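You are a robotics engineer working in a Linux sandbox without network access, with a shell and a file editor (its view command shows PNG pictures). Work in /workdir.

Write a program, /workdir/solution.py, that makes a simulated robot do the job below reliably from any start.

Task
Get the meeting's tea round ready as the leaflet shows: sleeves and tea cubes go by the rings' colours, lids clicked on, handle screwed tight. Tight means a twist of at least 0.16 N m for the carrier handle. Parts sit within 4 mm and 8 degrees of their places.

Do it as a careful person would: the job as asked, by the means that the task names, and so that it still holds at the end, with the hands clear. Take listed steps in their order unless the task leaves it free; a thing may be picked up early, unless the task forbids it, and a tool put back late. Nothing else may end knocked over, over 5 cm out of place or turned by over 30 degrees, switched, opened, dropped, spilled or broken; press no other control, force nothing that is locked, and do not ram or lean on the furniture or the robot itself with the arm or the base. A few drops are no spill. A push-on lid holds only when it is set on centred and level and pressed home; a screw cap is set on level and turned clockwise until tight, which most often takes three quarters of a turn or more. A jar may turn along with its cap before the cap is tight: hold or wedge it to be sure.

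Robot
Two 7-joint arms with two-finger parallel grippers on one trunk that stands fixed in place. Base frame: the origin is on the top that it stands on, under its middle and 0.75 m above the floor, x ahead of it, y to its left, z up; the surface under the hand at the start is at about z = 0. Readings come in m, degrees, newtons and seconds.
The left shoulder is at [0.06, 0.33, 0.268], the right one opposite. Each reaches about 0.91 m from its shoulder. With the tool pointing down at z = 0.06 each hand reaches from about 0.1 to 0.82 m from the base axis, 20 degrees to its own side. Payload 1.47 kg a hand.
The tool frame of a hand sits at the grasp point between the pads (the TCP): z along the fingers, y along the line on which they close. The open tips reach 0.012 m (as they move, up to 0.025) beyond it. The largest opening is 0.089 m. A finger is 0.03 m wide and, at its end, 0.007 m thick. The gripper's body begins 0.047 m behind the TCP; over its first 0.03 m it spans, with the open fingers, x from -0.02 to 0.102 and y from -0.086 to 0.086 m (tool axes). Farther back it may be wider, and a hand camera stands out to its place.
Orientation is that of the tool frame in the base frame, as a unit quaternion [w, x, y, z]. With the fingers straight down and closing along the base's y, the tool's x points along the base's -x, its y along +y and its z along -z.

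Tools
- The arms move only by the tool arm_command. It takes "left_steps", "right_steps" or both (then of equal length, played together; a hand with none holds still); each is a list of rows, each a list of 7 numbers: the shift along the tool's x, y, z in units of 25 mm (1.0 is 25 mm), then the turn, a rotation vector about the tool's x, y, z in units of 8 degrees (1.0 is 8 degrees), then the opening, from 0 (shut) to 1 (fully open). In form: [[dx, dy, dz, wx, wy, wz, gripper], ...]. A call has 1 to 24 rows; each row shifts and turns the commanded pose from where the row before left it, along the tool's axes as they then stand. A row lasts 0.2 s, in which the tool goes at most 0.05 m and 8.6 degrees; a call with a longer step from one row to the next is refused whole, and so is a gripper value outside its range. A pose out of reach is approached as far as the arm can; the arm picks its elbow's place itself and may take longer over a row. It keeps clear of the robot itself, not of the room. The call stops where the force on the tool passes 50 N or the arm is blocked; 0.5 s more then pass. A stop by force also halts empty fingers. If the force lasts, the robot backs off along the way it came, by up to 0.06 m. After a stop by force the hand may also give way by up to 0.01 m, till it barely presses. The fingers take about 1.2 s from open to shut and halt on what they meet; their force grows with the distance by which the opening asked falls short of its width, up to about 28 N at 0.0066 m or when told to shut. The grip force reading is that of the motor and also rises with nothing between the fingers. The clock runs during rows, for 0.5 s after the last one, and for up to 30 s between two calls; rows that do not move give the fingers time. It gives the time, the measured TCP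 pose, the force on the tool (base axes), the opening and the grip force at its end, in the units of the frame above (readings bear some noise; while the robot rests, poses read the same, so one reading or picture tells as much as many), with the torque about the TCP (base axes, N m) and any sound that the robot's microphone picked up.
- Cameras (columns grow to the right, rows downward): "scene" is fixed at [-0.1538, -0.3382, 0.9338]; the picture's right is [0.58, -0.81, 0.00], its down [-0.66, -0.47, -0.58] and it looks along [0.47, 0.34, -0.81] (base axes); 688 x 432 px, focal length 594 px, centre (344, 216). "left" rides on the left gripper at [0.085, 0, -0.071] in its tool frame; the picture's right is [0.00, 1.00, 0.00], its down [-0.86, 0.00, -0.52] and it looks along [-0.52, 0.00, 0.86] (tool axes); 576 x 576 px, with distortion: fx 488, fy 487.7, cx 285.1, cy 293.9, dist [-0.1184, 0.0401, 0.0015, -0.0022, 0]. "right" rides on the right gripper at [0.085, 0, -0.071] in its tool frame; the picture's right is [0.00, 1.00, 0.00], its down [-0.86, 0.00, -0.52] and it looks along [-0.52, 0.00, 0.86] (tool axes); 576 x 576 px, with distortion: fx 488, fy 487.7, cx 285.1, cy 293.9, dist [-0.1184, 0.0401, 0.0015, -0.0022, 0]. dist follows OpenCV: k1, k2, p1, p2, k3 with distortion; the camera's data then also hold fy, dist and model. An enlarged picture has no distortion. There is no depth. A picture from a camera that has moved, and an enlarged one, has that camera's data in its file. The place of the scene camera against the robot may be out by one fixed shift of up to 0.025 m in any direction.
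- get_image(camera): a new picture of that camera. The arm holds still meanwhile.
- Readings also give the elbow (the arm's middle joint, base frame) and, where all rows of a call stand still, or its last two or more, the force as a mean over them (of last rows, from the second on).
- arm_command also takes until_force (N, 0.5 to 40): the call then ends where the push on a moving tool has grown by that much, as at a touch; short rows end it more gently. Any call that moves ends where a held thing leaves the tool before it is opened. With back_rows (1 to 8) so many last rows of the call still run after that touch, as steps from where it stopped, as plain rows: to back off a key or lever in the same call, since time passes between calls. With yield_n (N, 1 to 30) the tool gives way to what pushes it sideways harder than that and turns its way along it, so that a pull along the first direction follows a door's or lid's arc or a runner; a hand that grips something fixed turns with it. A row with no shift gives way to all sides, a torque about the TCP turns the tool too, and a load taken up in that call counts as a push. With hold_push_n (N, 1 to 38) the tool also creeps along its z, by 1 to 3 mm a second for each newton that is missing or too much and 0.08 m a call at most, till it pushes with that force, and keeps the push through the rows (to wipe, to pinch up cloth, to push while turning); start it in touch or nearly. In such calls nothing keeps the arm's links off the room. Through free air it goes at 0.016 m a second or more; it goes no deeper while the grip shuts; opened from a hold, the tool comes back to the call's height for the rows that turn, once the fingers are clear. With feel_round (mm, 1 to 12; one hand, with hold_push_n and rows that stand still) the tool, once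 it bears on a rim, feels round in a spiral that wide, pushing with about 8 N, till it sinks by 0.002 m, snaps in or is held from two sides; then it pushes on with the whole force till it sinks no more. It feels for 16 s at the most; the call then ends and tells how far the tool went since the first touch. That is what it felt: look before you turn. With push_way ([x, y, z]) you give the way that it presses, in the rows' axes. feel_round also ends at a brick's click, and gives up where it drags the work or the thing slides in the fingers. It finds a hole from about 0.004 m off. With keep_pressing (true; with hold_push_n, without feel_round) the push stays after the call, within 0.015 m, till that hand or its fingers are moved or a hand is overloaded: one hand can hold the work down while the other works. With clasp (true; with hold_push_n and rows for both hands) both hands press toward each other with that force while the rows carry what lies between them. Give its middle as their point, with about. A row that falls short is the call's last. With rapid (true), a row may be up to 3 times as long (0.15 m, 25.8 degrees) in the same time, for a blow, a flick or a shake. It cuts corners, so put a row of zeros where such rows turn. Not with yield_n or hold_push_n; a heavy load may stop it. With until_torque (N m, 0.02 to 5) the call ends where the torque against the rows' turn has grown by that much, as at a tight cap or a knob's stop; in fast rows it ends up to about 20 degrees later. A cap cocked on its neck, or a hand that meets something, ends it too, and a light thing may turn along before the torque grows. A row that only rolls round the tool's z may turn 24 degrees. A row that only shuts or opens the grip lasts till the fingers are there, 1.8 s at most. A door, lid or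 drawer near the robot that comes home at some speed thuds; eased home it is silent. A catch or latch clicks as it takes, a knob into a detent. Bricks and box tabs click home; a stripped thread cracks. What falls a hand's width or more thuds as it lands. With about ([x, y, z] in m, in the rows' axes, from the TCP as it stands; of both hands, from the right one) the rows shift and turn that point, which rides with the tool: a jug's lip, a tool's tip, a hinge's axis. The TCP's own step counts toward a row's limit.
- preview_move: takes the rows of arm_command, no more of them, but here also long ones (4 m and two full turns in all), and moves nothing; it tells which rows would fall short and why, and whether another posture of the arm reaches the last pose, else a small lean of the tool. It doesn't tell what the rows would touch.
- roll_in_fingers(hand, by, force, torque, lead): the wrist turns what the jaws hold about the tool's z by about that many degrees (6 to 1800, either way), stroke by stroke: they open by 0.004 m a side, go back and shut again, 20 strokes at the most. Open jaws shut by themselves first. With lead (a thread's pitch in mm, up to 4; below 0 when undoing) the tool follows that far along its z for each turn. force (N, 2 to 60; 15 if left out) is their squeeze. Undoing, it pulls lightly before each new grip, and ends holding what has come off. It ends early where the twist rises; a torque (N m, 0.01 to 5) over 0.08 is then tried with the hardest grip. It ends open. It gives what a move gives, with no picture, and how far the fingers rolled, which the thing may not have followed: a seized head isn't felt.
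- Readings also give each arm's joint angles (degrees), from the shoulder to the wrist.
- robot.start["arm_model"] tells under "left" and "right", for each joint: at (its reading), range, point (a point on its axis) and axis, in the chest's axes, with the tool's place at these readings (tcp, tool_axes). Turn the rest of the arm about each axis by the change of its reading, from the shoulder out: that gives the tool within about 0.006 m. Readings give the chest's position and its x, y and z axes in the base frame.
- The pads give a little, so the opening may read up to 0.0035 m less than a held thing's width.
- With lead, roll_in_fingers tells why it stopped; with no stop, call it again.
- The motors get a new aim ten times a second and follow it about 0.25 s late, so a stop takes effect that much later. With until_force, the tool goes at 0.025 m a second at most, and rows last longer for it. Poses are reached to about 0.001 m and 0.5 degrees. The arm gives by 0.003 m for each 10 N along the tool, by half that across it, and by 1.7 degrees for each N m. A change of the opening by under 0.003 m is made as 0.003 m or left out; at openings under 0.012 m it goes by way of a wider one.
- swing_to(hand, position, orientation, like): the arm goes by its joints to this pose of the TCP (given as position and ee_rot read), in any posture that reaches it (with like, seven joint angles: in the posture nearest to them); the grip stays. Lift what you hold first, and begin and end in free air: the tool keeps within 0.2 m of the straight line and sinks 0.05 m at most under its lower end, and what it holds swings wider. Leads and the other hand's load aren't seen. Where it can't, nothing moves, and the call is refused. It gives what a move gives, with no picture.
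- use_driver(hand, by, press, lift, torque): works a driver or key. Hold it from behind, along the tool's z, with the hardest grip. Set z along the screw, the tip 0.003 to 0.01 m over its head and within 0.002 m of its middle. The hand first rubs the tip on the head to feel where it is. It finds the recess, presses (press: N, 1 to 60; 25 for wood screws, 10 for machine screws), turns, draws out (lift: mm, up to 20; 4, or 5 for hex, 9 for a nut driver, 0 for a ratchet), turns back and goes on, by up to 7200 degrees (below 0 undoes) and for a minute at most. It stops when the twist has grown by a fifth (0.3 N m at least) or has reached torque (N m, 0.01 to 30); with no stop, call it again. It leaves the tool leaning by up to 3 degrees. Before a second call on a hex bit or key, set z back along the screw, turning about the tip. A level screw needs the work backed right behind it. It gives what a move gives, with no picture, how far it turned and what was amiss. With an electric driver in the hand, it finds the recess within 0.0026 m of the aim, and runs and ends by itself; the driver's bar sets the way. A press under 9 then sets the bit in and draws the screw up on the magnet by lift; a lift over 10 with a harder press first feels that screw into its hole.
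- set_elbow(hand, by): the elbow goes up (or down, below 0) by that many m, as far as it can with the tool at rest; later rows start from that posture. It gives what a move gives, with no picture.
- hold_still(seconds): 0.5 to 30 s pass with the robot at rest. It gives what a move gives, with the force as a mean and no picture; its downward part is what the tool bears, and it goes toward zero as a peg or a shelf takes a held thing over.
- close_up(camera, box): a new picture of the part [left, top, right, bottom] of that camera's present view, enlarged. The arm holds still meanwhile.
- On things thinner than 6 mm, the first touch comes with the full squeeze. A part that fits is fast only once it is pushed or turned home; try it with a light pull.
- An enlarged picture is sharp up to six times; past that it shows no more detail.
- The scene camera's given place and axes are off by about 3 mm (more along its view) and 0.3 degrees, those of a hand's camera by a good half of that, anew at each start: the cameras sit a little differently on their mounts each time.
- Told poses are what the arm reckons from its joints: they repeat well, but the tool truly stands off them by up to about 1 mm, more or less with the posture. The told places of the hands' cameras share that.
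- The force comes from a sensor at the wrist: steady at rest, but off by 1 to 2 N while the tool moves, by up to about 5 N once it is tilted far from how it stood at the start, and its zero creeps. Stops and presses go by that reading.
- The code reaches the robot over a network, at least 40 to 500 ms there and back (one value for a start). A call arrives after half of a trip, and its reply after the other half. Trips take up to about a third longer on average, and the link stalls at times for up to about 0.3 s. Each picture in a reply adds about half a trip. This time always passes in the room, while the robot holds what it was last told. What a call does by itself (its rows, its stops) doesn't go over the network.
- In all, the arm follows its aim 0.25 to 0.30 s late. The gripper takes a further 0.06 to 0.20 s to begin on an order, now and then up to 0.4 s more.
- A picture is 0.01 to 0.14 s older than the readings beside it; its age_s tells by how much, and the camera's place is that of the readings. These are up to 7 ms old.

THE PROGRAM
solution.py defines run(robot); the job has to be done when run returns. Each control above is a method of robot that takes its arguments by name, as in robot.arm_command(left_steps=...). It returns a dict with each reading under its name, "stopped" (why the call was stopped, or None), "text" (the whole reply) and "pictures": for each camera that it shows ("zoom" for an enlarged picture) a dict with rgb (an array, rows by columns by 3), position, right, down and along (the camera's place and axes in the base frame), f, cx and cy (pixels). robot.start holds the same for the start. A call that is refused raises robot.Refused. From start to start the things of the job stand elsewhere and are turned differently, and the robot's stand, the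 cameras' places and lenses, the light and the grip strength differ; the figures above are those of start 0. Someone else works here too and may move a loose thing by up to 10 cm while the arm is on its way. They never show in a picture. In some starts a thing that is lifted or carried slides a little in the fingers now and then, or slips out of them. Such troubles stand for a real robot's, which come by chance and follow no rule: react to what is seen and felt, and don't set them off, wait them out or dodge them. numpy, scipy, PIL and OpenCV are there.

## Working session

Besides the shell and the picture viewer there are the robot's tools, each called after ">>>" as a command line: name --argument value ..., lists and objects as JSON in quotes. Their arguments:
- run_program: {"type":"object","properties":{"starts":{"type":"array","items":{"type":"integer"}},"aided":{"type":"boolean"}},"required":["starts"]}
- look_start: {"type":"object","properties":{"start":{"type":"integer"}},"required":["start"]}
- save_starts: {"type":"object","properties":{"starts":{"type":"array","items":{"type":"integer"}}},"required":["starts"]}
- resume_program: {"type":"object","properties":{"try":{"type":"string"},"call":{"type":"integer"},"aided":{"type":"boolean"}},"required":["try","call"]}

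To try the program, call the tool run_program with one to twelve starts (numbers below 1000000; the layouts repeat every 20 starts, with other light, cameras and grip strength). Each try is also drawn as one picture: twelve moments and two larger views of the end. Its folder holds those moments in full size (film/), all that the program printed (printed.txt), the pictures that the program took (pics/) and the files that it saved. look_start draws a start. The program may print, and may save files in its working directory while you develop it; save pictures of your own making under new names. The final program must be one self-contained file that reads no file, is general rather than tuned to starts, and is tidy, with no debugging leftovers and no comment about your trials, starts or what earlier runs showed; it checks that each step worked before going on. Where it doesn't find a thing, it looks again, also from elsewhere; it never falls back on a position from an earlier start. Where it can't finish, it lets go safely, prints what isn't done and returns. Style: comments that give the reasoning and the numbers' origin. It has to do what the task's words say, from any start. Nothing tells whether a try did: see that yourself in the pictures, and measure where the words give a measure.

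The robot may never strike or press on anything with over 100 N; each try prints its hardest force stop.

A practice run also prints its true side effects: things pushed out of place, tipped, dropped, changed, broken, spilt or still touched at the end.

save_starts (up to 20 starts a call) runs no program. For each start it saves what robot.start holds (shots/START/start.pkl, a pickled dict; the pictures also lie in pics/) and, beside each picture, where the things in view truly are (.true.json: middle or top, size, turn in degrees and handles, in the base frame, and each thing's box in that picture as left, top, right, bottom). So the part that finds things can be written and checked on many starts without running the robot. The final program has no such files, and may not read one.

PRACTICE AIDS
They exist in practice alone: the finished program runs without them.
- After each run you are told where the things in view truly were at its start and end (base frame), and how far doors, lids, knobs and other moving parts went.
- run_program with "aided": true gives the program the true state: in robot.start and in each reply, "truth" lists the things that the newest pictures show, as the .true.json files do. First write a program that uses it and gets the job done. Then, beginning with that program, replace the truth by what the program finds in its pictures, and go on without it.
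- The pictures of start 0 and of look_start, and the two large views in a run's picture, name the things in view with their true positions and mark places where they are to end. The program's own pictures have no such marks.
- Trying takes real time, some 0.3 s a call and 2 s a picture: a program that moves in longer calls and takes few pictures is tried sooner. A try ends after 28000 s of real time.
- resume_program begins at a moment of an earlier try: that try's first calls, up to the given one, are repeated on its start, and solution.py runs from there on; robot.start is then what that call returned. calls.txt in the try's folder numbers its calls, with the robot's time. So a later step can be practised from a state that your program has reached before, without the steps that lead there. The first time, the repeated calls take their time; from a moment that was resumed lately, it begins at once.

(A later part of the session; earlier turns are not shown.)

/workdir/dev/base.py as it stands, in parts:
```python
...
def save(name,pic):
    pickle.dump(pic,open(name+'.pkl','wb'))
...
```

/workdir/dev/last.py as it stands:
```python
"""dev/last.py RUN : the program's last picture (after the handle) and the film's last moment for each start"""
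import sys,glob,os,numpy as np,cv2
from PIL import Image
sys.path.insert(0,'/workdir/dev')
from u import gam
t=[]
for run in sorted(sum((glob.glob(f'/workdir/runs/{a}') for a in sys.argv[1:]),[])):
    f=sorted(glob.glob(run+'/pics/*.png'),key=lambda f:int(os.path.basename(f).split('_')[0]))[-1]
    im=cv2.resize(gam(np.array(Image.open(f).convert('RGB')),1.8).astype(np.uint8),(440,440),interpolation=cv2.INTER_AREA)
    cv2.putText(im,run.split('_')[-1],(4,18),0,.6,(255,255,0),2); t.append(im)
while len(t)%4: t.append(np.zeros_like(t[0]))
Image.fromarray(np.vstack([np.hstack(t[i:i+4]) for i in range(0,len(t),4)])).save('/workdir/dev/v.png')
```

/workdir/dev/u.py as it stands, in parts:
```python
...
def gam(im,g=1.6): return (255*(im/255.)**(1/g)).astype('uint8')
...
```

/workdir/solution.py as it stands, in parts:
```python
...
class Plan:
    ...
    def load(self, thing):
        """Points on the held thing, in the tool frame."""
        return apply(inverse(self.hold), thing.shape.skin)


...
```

```bash
cd /workdir; md5sum solution.py runs/03[456]_*/solution.py | awk '{print $1}' | sort | uniq -c
python3 dev/chk.py 036; cp dev/v.png dev/v_cubes.png; for r in runs/036_*; do echo $r $(grep -c roll_in $r/calls.txt) $(grep roll_in $r/calls.txt | awk '{printf "%s ", $2}'); done; python3 dev/last.py '036_*'
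cat > dev/srch.py <<'EOF'
"""pictures from high lookouts after the first survey, per run"""
import glob,json,os,sys
for run in sorted(glob.glob('/workdir/runs/03[456]_*')):
    files=[f for f in sorted(glob.glob(run+'/pics/*.json'),key=lambda f:int(os.path.basename(f).split('_')[0])) if not os.path.basename(f).startswith('000_')]
    times=[float(l.split()[1]) for l in open(run+'/calls.txt') if 'get_image' in l]
    z=[json.load(open(f))['position'][2] for f in files]
    first=next(i for i,v in enumerate(z) if v<0.24)
    print(run.split('/')[-1],len(files),'survey',first,[(i,os.path.basename(files[i])[:-5],round(times[i])) for i in range(first,len(z)) if z[i]>0.36])
EOF
python3 dev/srch.py
```

```text
     21 168389799f03b9b0af475b01405b9003
414 green: 0.5mm -0deg z17 fit1.00 | red: 2.3mm -2deg z16 fit0.94 | yellow: 1.2mm +0deg z17 fit0.89 | blue: 0.7mm -1deg z17 fit1.00
415 green: 0.4mm -0deg z17 fit0.99 | red: 1.1mm -1deg z17 fit1.00 | yellow: 0.8mm +1deg z17 fit1.00 | blue: 0.6mm +0deg z17 fit1.00
416 green: 0.8mm -1deg z17 fit1.00 | red: 0.4mm -0deg z17 fit1.00 | yellow: 0.5mm -0deg z17 fit1.00 | blue: 0.5mm -1deg z17 fit0.99
417 green: 1.8mm +0deg z18 fit0.90 | red: 2.3mm -3deg z17 fit1.00 | yellow: 0.1mm -2deg z17 fit1.00 | blue: 0.9mm +3deg z18 fit0.86
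418 green: 2.2mm -1deg z17 fit1.00 | red: 0.9mm -0deg z17 fit1.00 | yellow: 0.4mm -0deg z17 fit1.00 | blue: 0.9mm -4deg z17 fit1.00
419 green: 1.5mm +0deg z16 fit1.00 | red: 0.9mm +0deg z17 fit1.00 | yellow: 1.7mm -0deg z17 fit1.00 | blue: 0.4mm +0deg z17 fit1.00
runs/036_start414 5 910.4 940.6 972.8 991.8 1007.0
runs/036_start415 5 1064.7 1094.6 1126.0 1145.4 1168.5
runs/036_start416 5 784.3 817.4 848.4 865.7 888.2
runs/036_start417 5 966.5 998.4 1029.2 1048.9 1071.4
runs/036_start418 5 814.3 845.2 875.8 893.5 917.0
runs/036_start419 5 942.3 975.7 996.5 1022.1 1037.2
034_start400 106 survey 21 []
034_start401 108 survey 17 []
034_start402 104 survey 17 []
034_start403 118 survey 17 [(39, '216_left', 332), (40, '220_left', 337), (108, '645_right', 1000), (109, '649_right', 1004)]
034_start404 99 survey 17 []
034_start405 100 survey 17 []
034_start406 97 survey 17 []
035_start407 112 survey 17 [(88, '538_right', 848), (89, '542_right', 854), (95, '570_right', 913), (96, '574_right', 917)]
035_start408 105 survey 17 []
035_start409 103 survey 17 []
035_start410 108 survey 17 [(55, '309_right', 402), (56, '313_right', 407), (59, '331_left', 449), (60, '335_left', 453), (99, '571_right', 754), (100, '575_right', 758)]
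035_start411 102 survey 17 []
035_start412 97 survey 17 []
035_start413 99 survey 17 []
036_start414 104 survey 17 []
036_start415 110 survey 17 []
036_start416 108 survey 17 [(27, '134_left', 173)]
036_start417 98 survey 17 []
036_start418 98 survey 17 []
036_start419 113 survey 17 [(99, '597_right', 789), (100, '601_right', 793)]
```

View /workdir/dev/v.png

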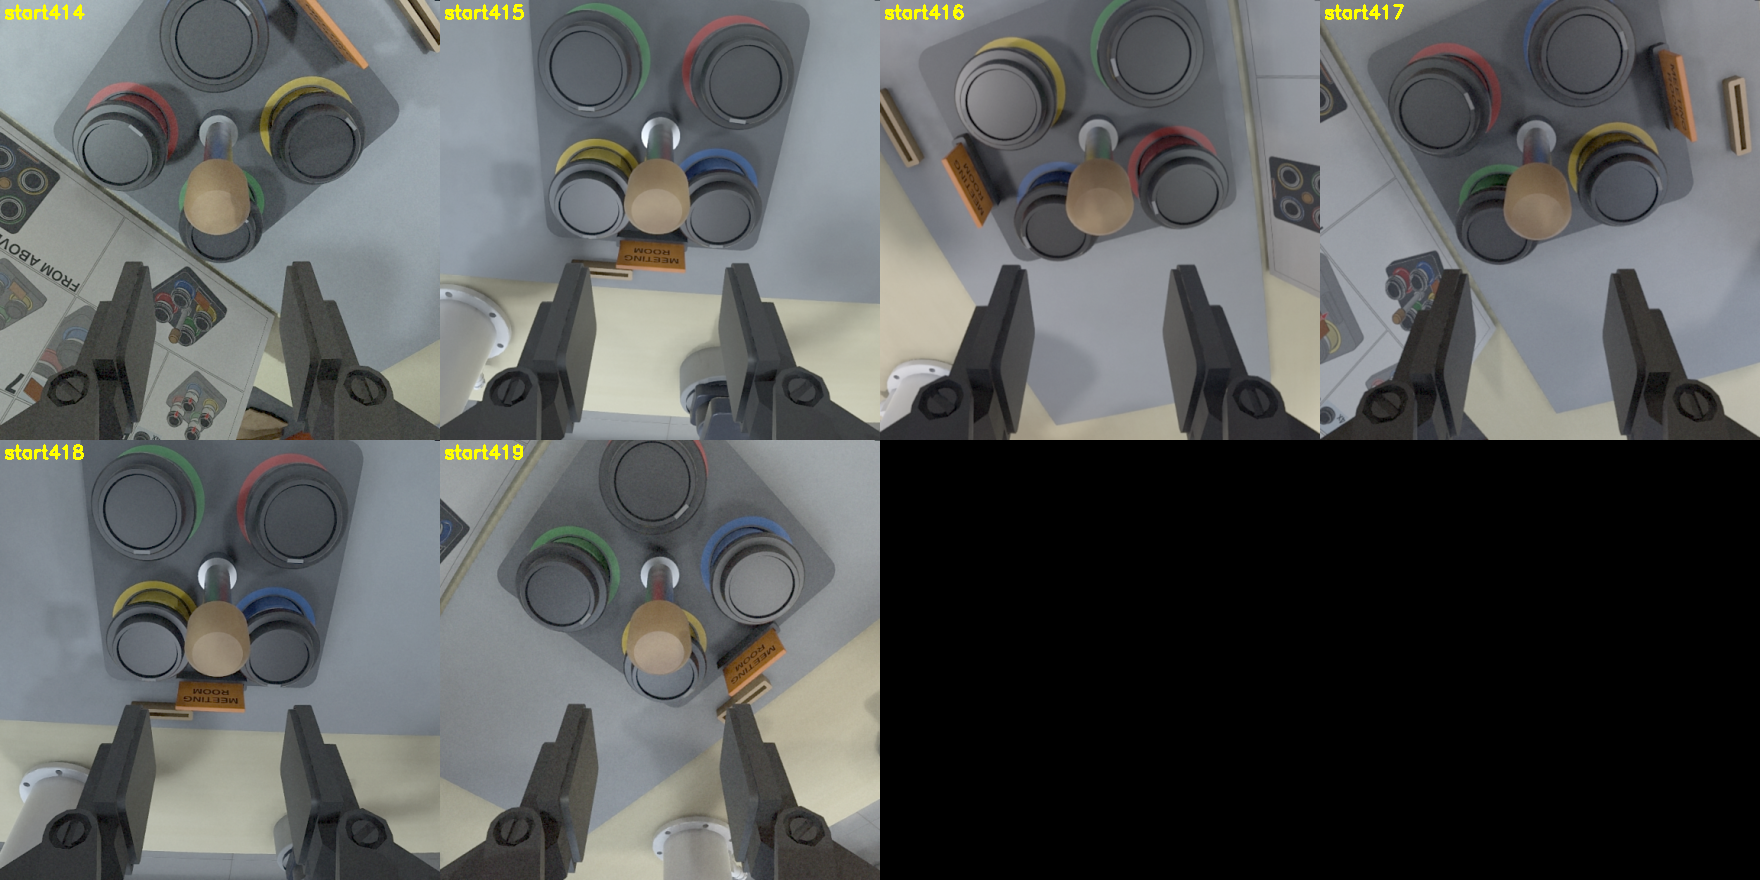

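View /workdir/dev/v_cubes.png

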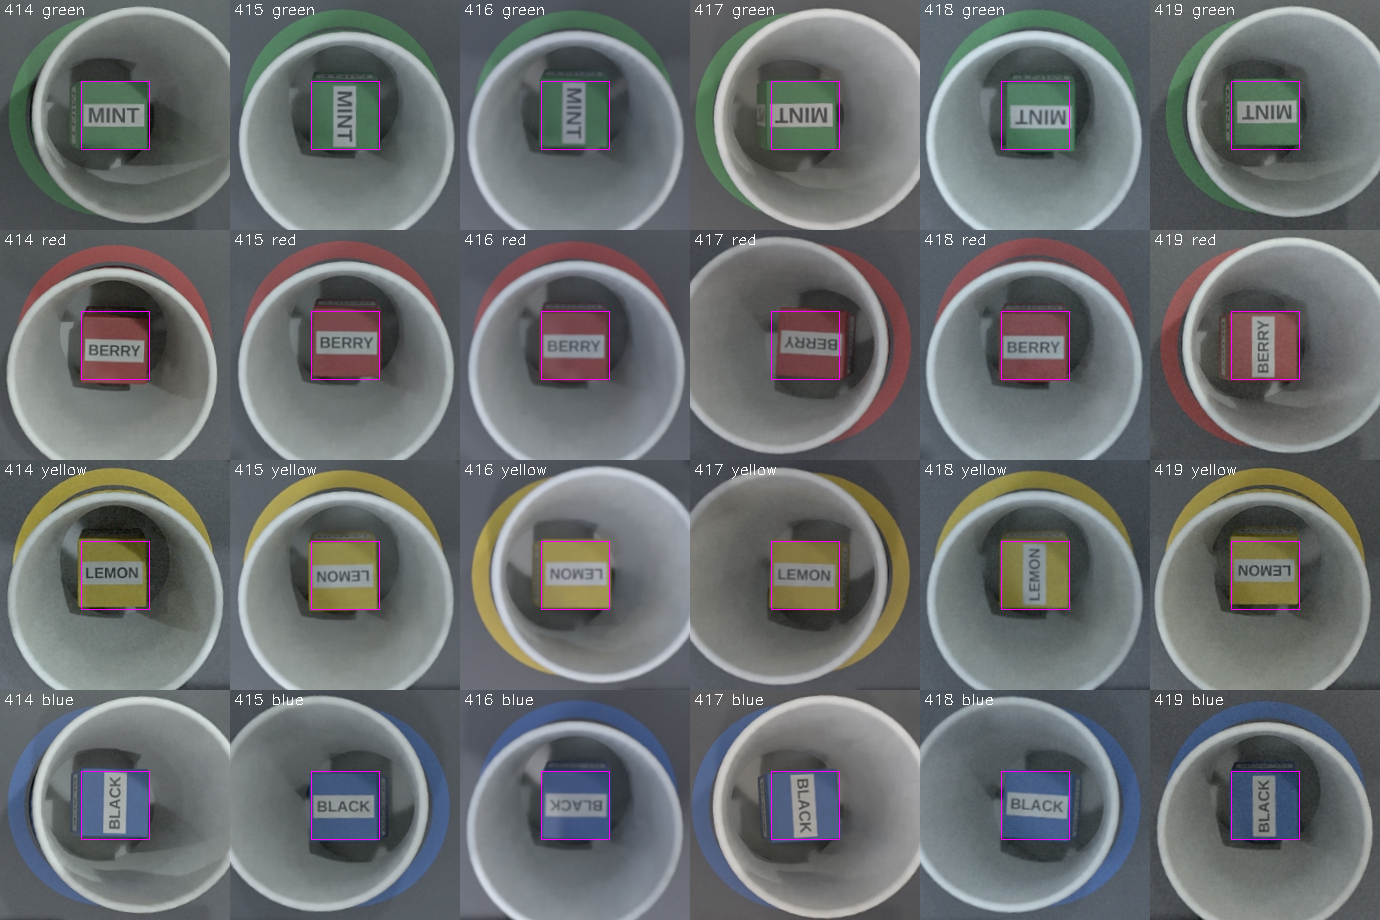

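```bash
cd /workdir; cat > dev/ev.py <<'EOF'
import glob,os,sys,numpy as np,cv2
from PIL import Image
sys.path.insert(0,'/workdir/dev')
from u import gam
EV=[('034_start403',39),('034_start403',108),('035_start407',88),('035_start407',95),('035_start410',55),('035_start410',59),('035_start410',99),('036_start416',27),('036_start419',99)]
for name,evs in (('a',EV[:5]),('b',EV[5:])):
    rows=[]
    for run,i in evs:
        files=[f for f in sorted(glob.glob(f'/workdir/runs/{run}/pics/*.png'),key=lambda f:int(os.path.basename(f).split('_')[0])) if not os.path.basename(f).startswith('000_')]
        t=[]
        for k in (i-2,i-1,i,i+2,i+3):
            im=cv2.resize(gam(np.array(Image.open(files[k]).convert('RGB')),1.7).astype(np.uint8),(330,330),interpolation=cv2.INTER_AREA)
            cv2.putText(im,run[-3:]+' '+os.path.basename(files[k])[:-4],(4,16),0,.5,(255,255,0),2); t.append(im)
        rows.append(np.hstack(t))
        calls=[l.split() for l in open(f'/workdir/runs/{run}/calls.txt')]
        g=[n for n,c in enumerate(calls) if c[-1]=='get_image']
        print(run,i,' '.join(c[-1].replace('arm_command','A').replace('hold_still','h').replace('get_image','IMG').replace('swing_to','SW').replace('preview_move','p') for c in calls[g[i-2]:g[i]+1]))
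    Image.fromarray(np.vstack(rows)).save(f'/workdir/dev/v_{name}.png')
EOF
python3 dev/ev.py
```

```text
034_start403 39 IMG A h IMG A A A A A SW h IMG
034_start403 108 IMG A h IMG A A A A SW A SW h IMG
035_start407 88 IMG A p A A h IMG A A A A A SW h IMG
035_start407 95 IMG A p A A h IMG A A A A A SW h IMG
035_start410 55 IMG A h IMG A A A A SW A SW h IMG
035_start410 59 IMG A h IMG A A A A SW h IMG
035_start410 99 IMG A h IMG A A A A SW h IMG
036_start416 27 IMG A h IMG A A A SW SW h IMG
036_start419 99 IMG p A A h IMG A A A A A SW h IMG
```

View /workdir/dev/v_a.png

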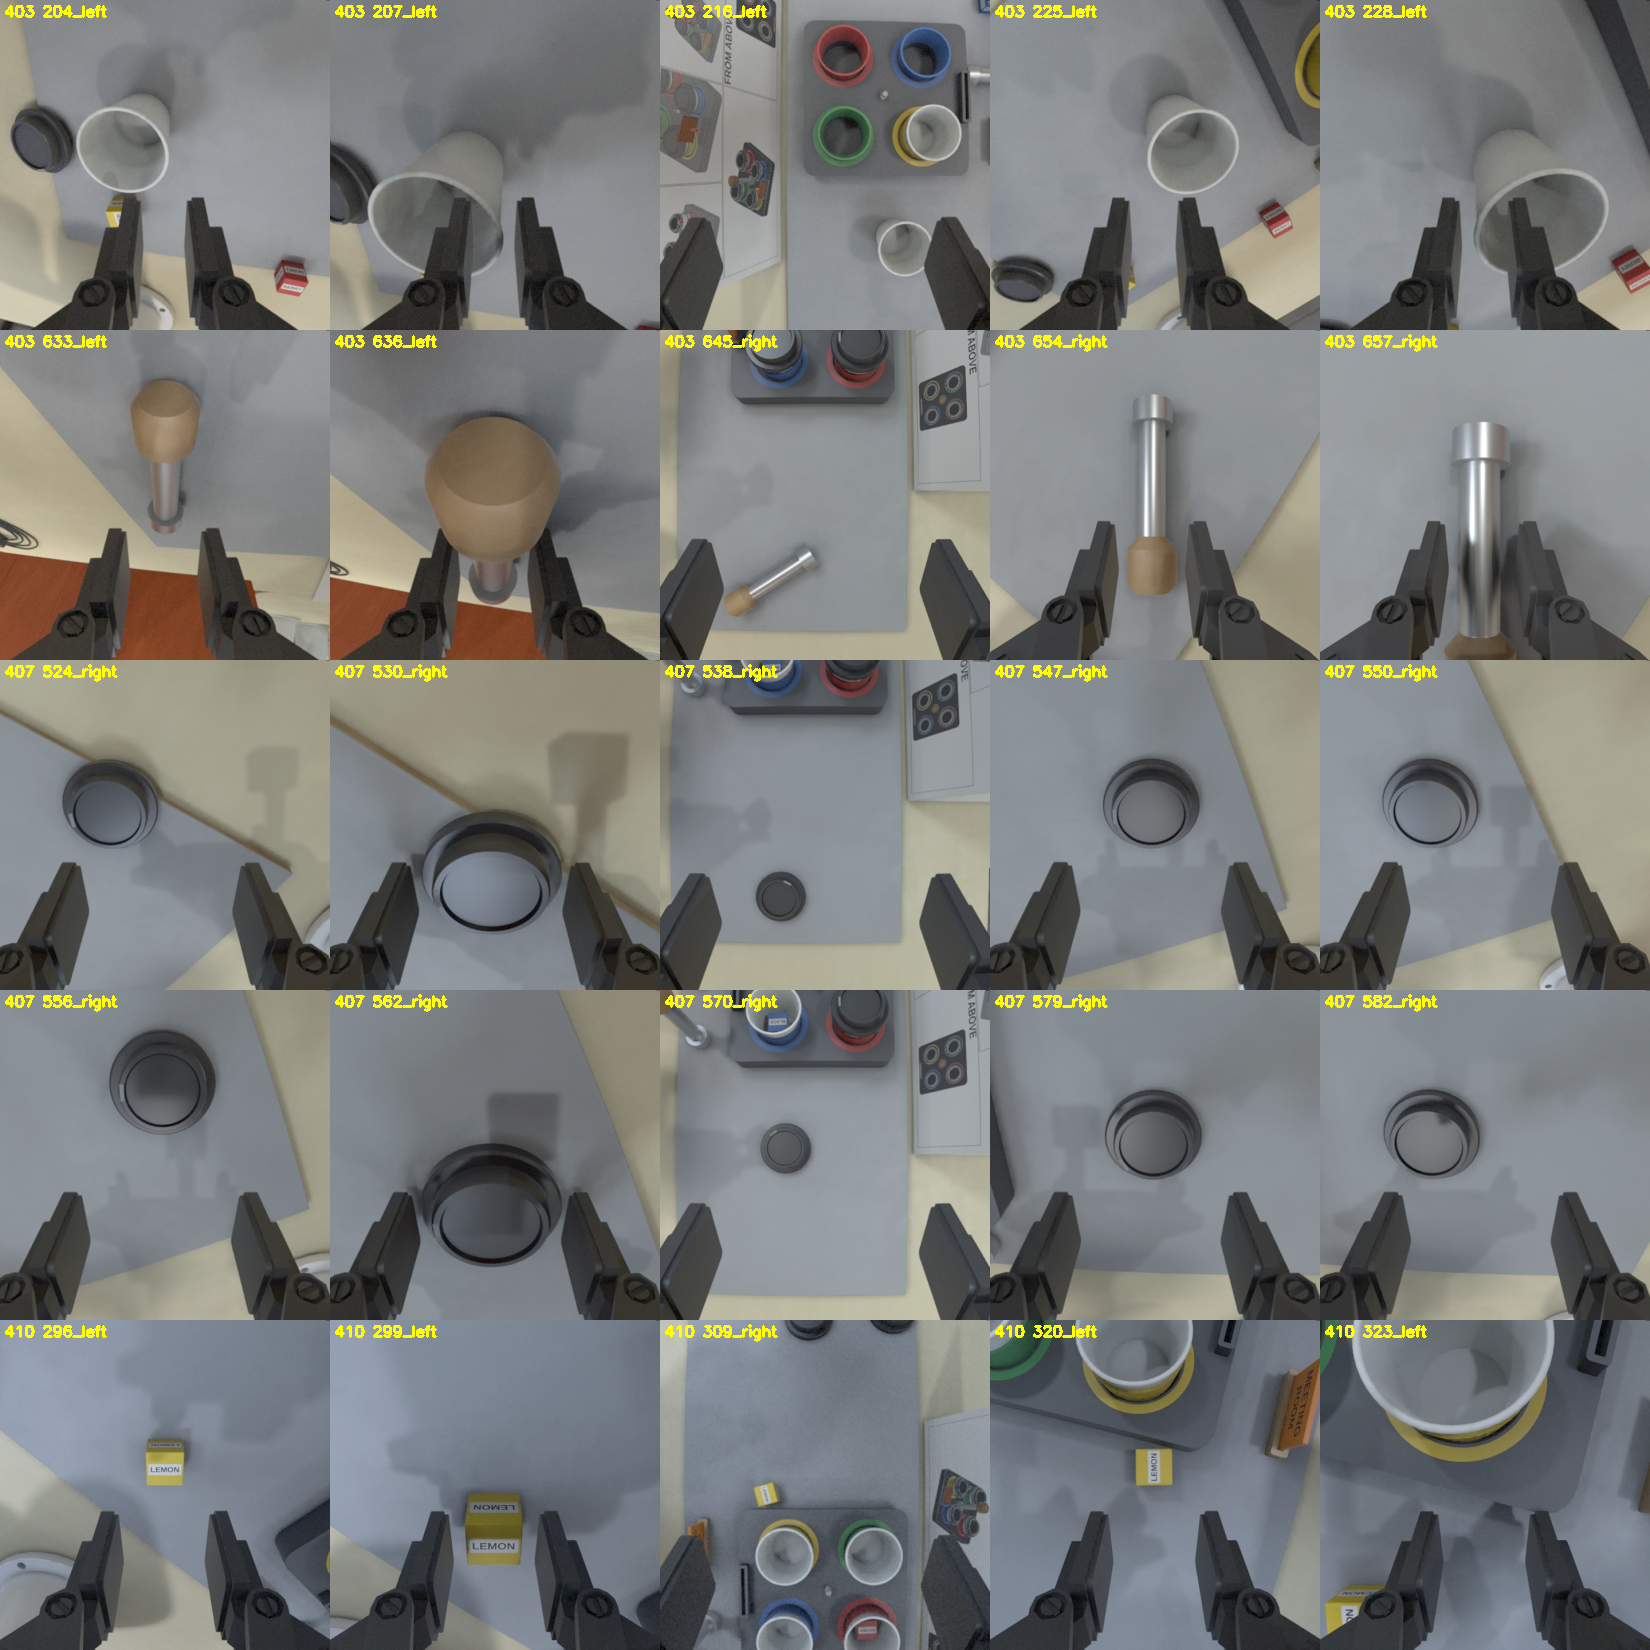

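View /workdir/dev/v_b.png

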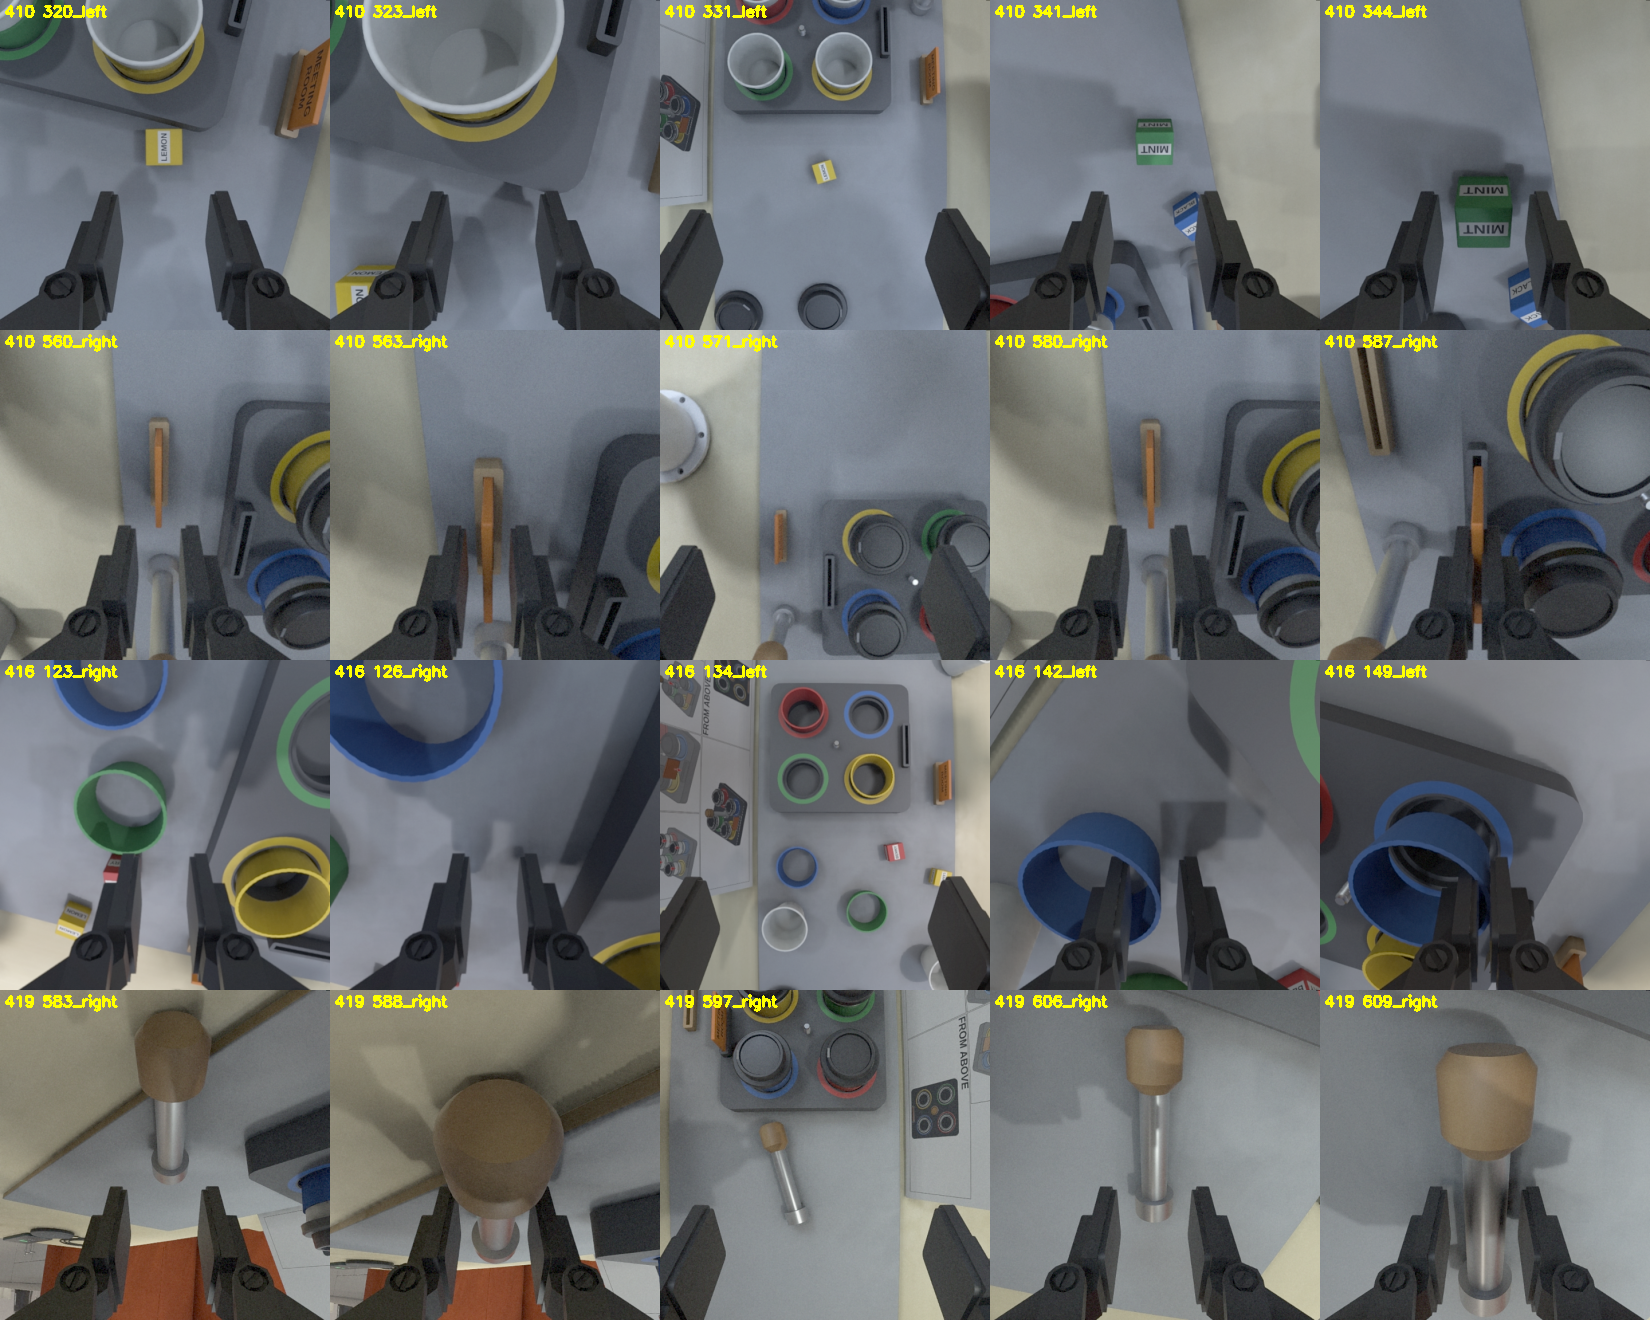

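```bash
cd /workdir; cmp solution.py runs/036_start419/solution.py && echo "same as tested"; grep -nE "^(import|from) " solution.py; grep -nE "open\(|pickle|np\.load|imread|truth|time\.sleep" solution.py || echo "no file access, no truth"; grep -n "print(" solution.py; cat runs/03[456]_*/printed.txt | sort | uniq -c
```

```text
same as tested
11:import contextlib
12:import copy
13:import itertools
15:import cv2
16:import numpy as np
17:from scipy.optimize import least_squares
18:from scipy.spatial import KDTree
19:from scipy.spatial.transform import Rotation
no file access, no truth
2108:        print(f"Stopped: {reason} ({type(reason).__name__}).")
2114:    print(f"Not in place: {', '.join(left)}." if left else "The tea round is ready.")
     20 The tea round is ready.
```

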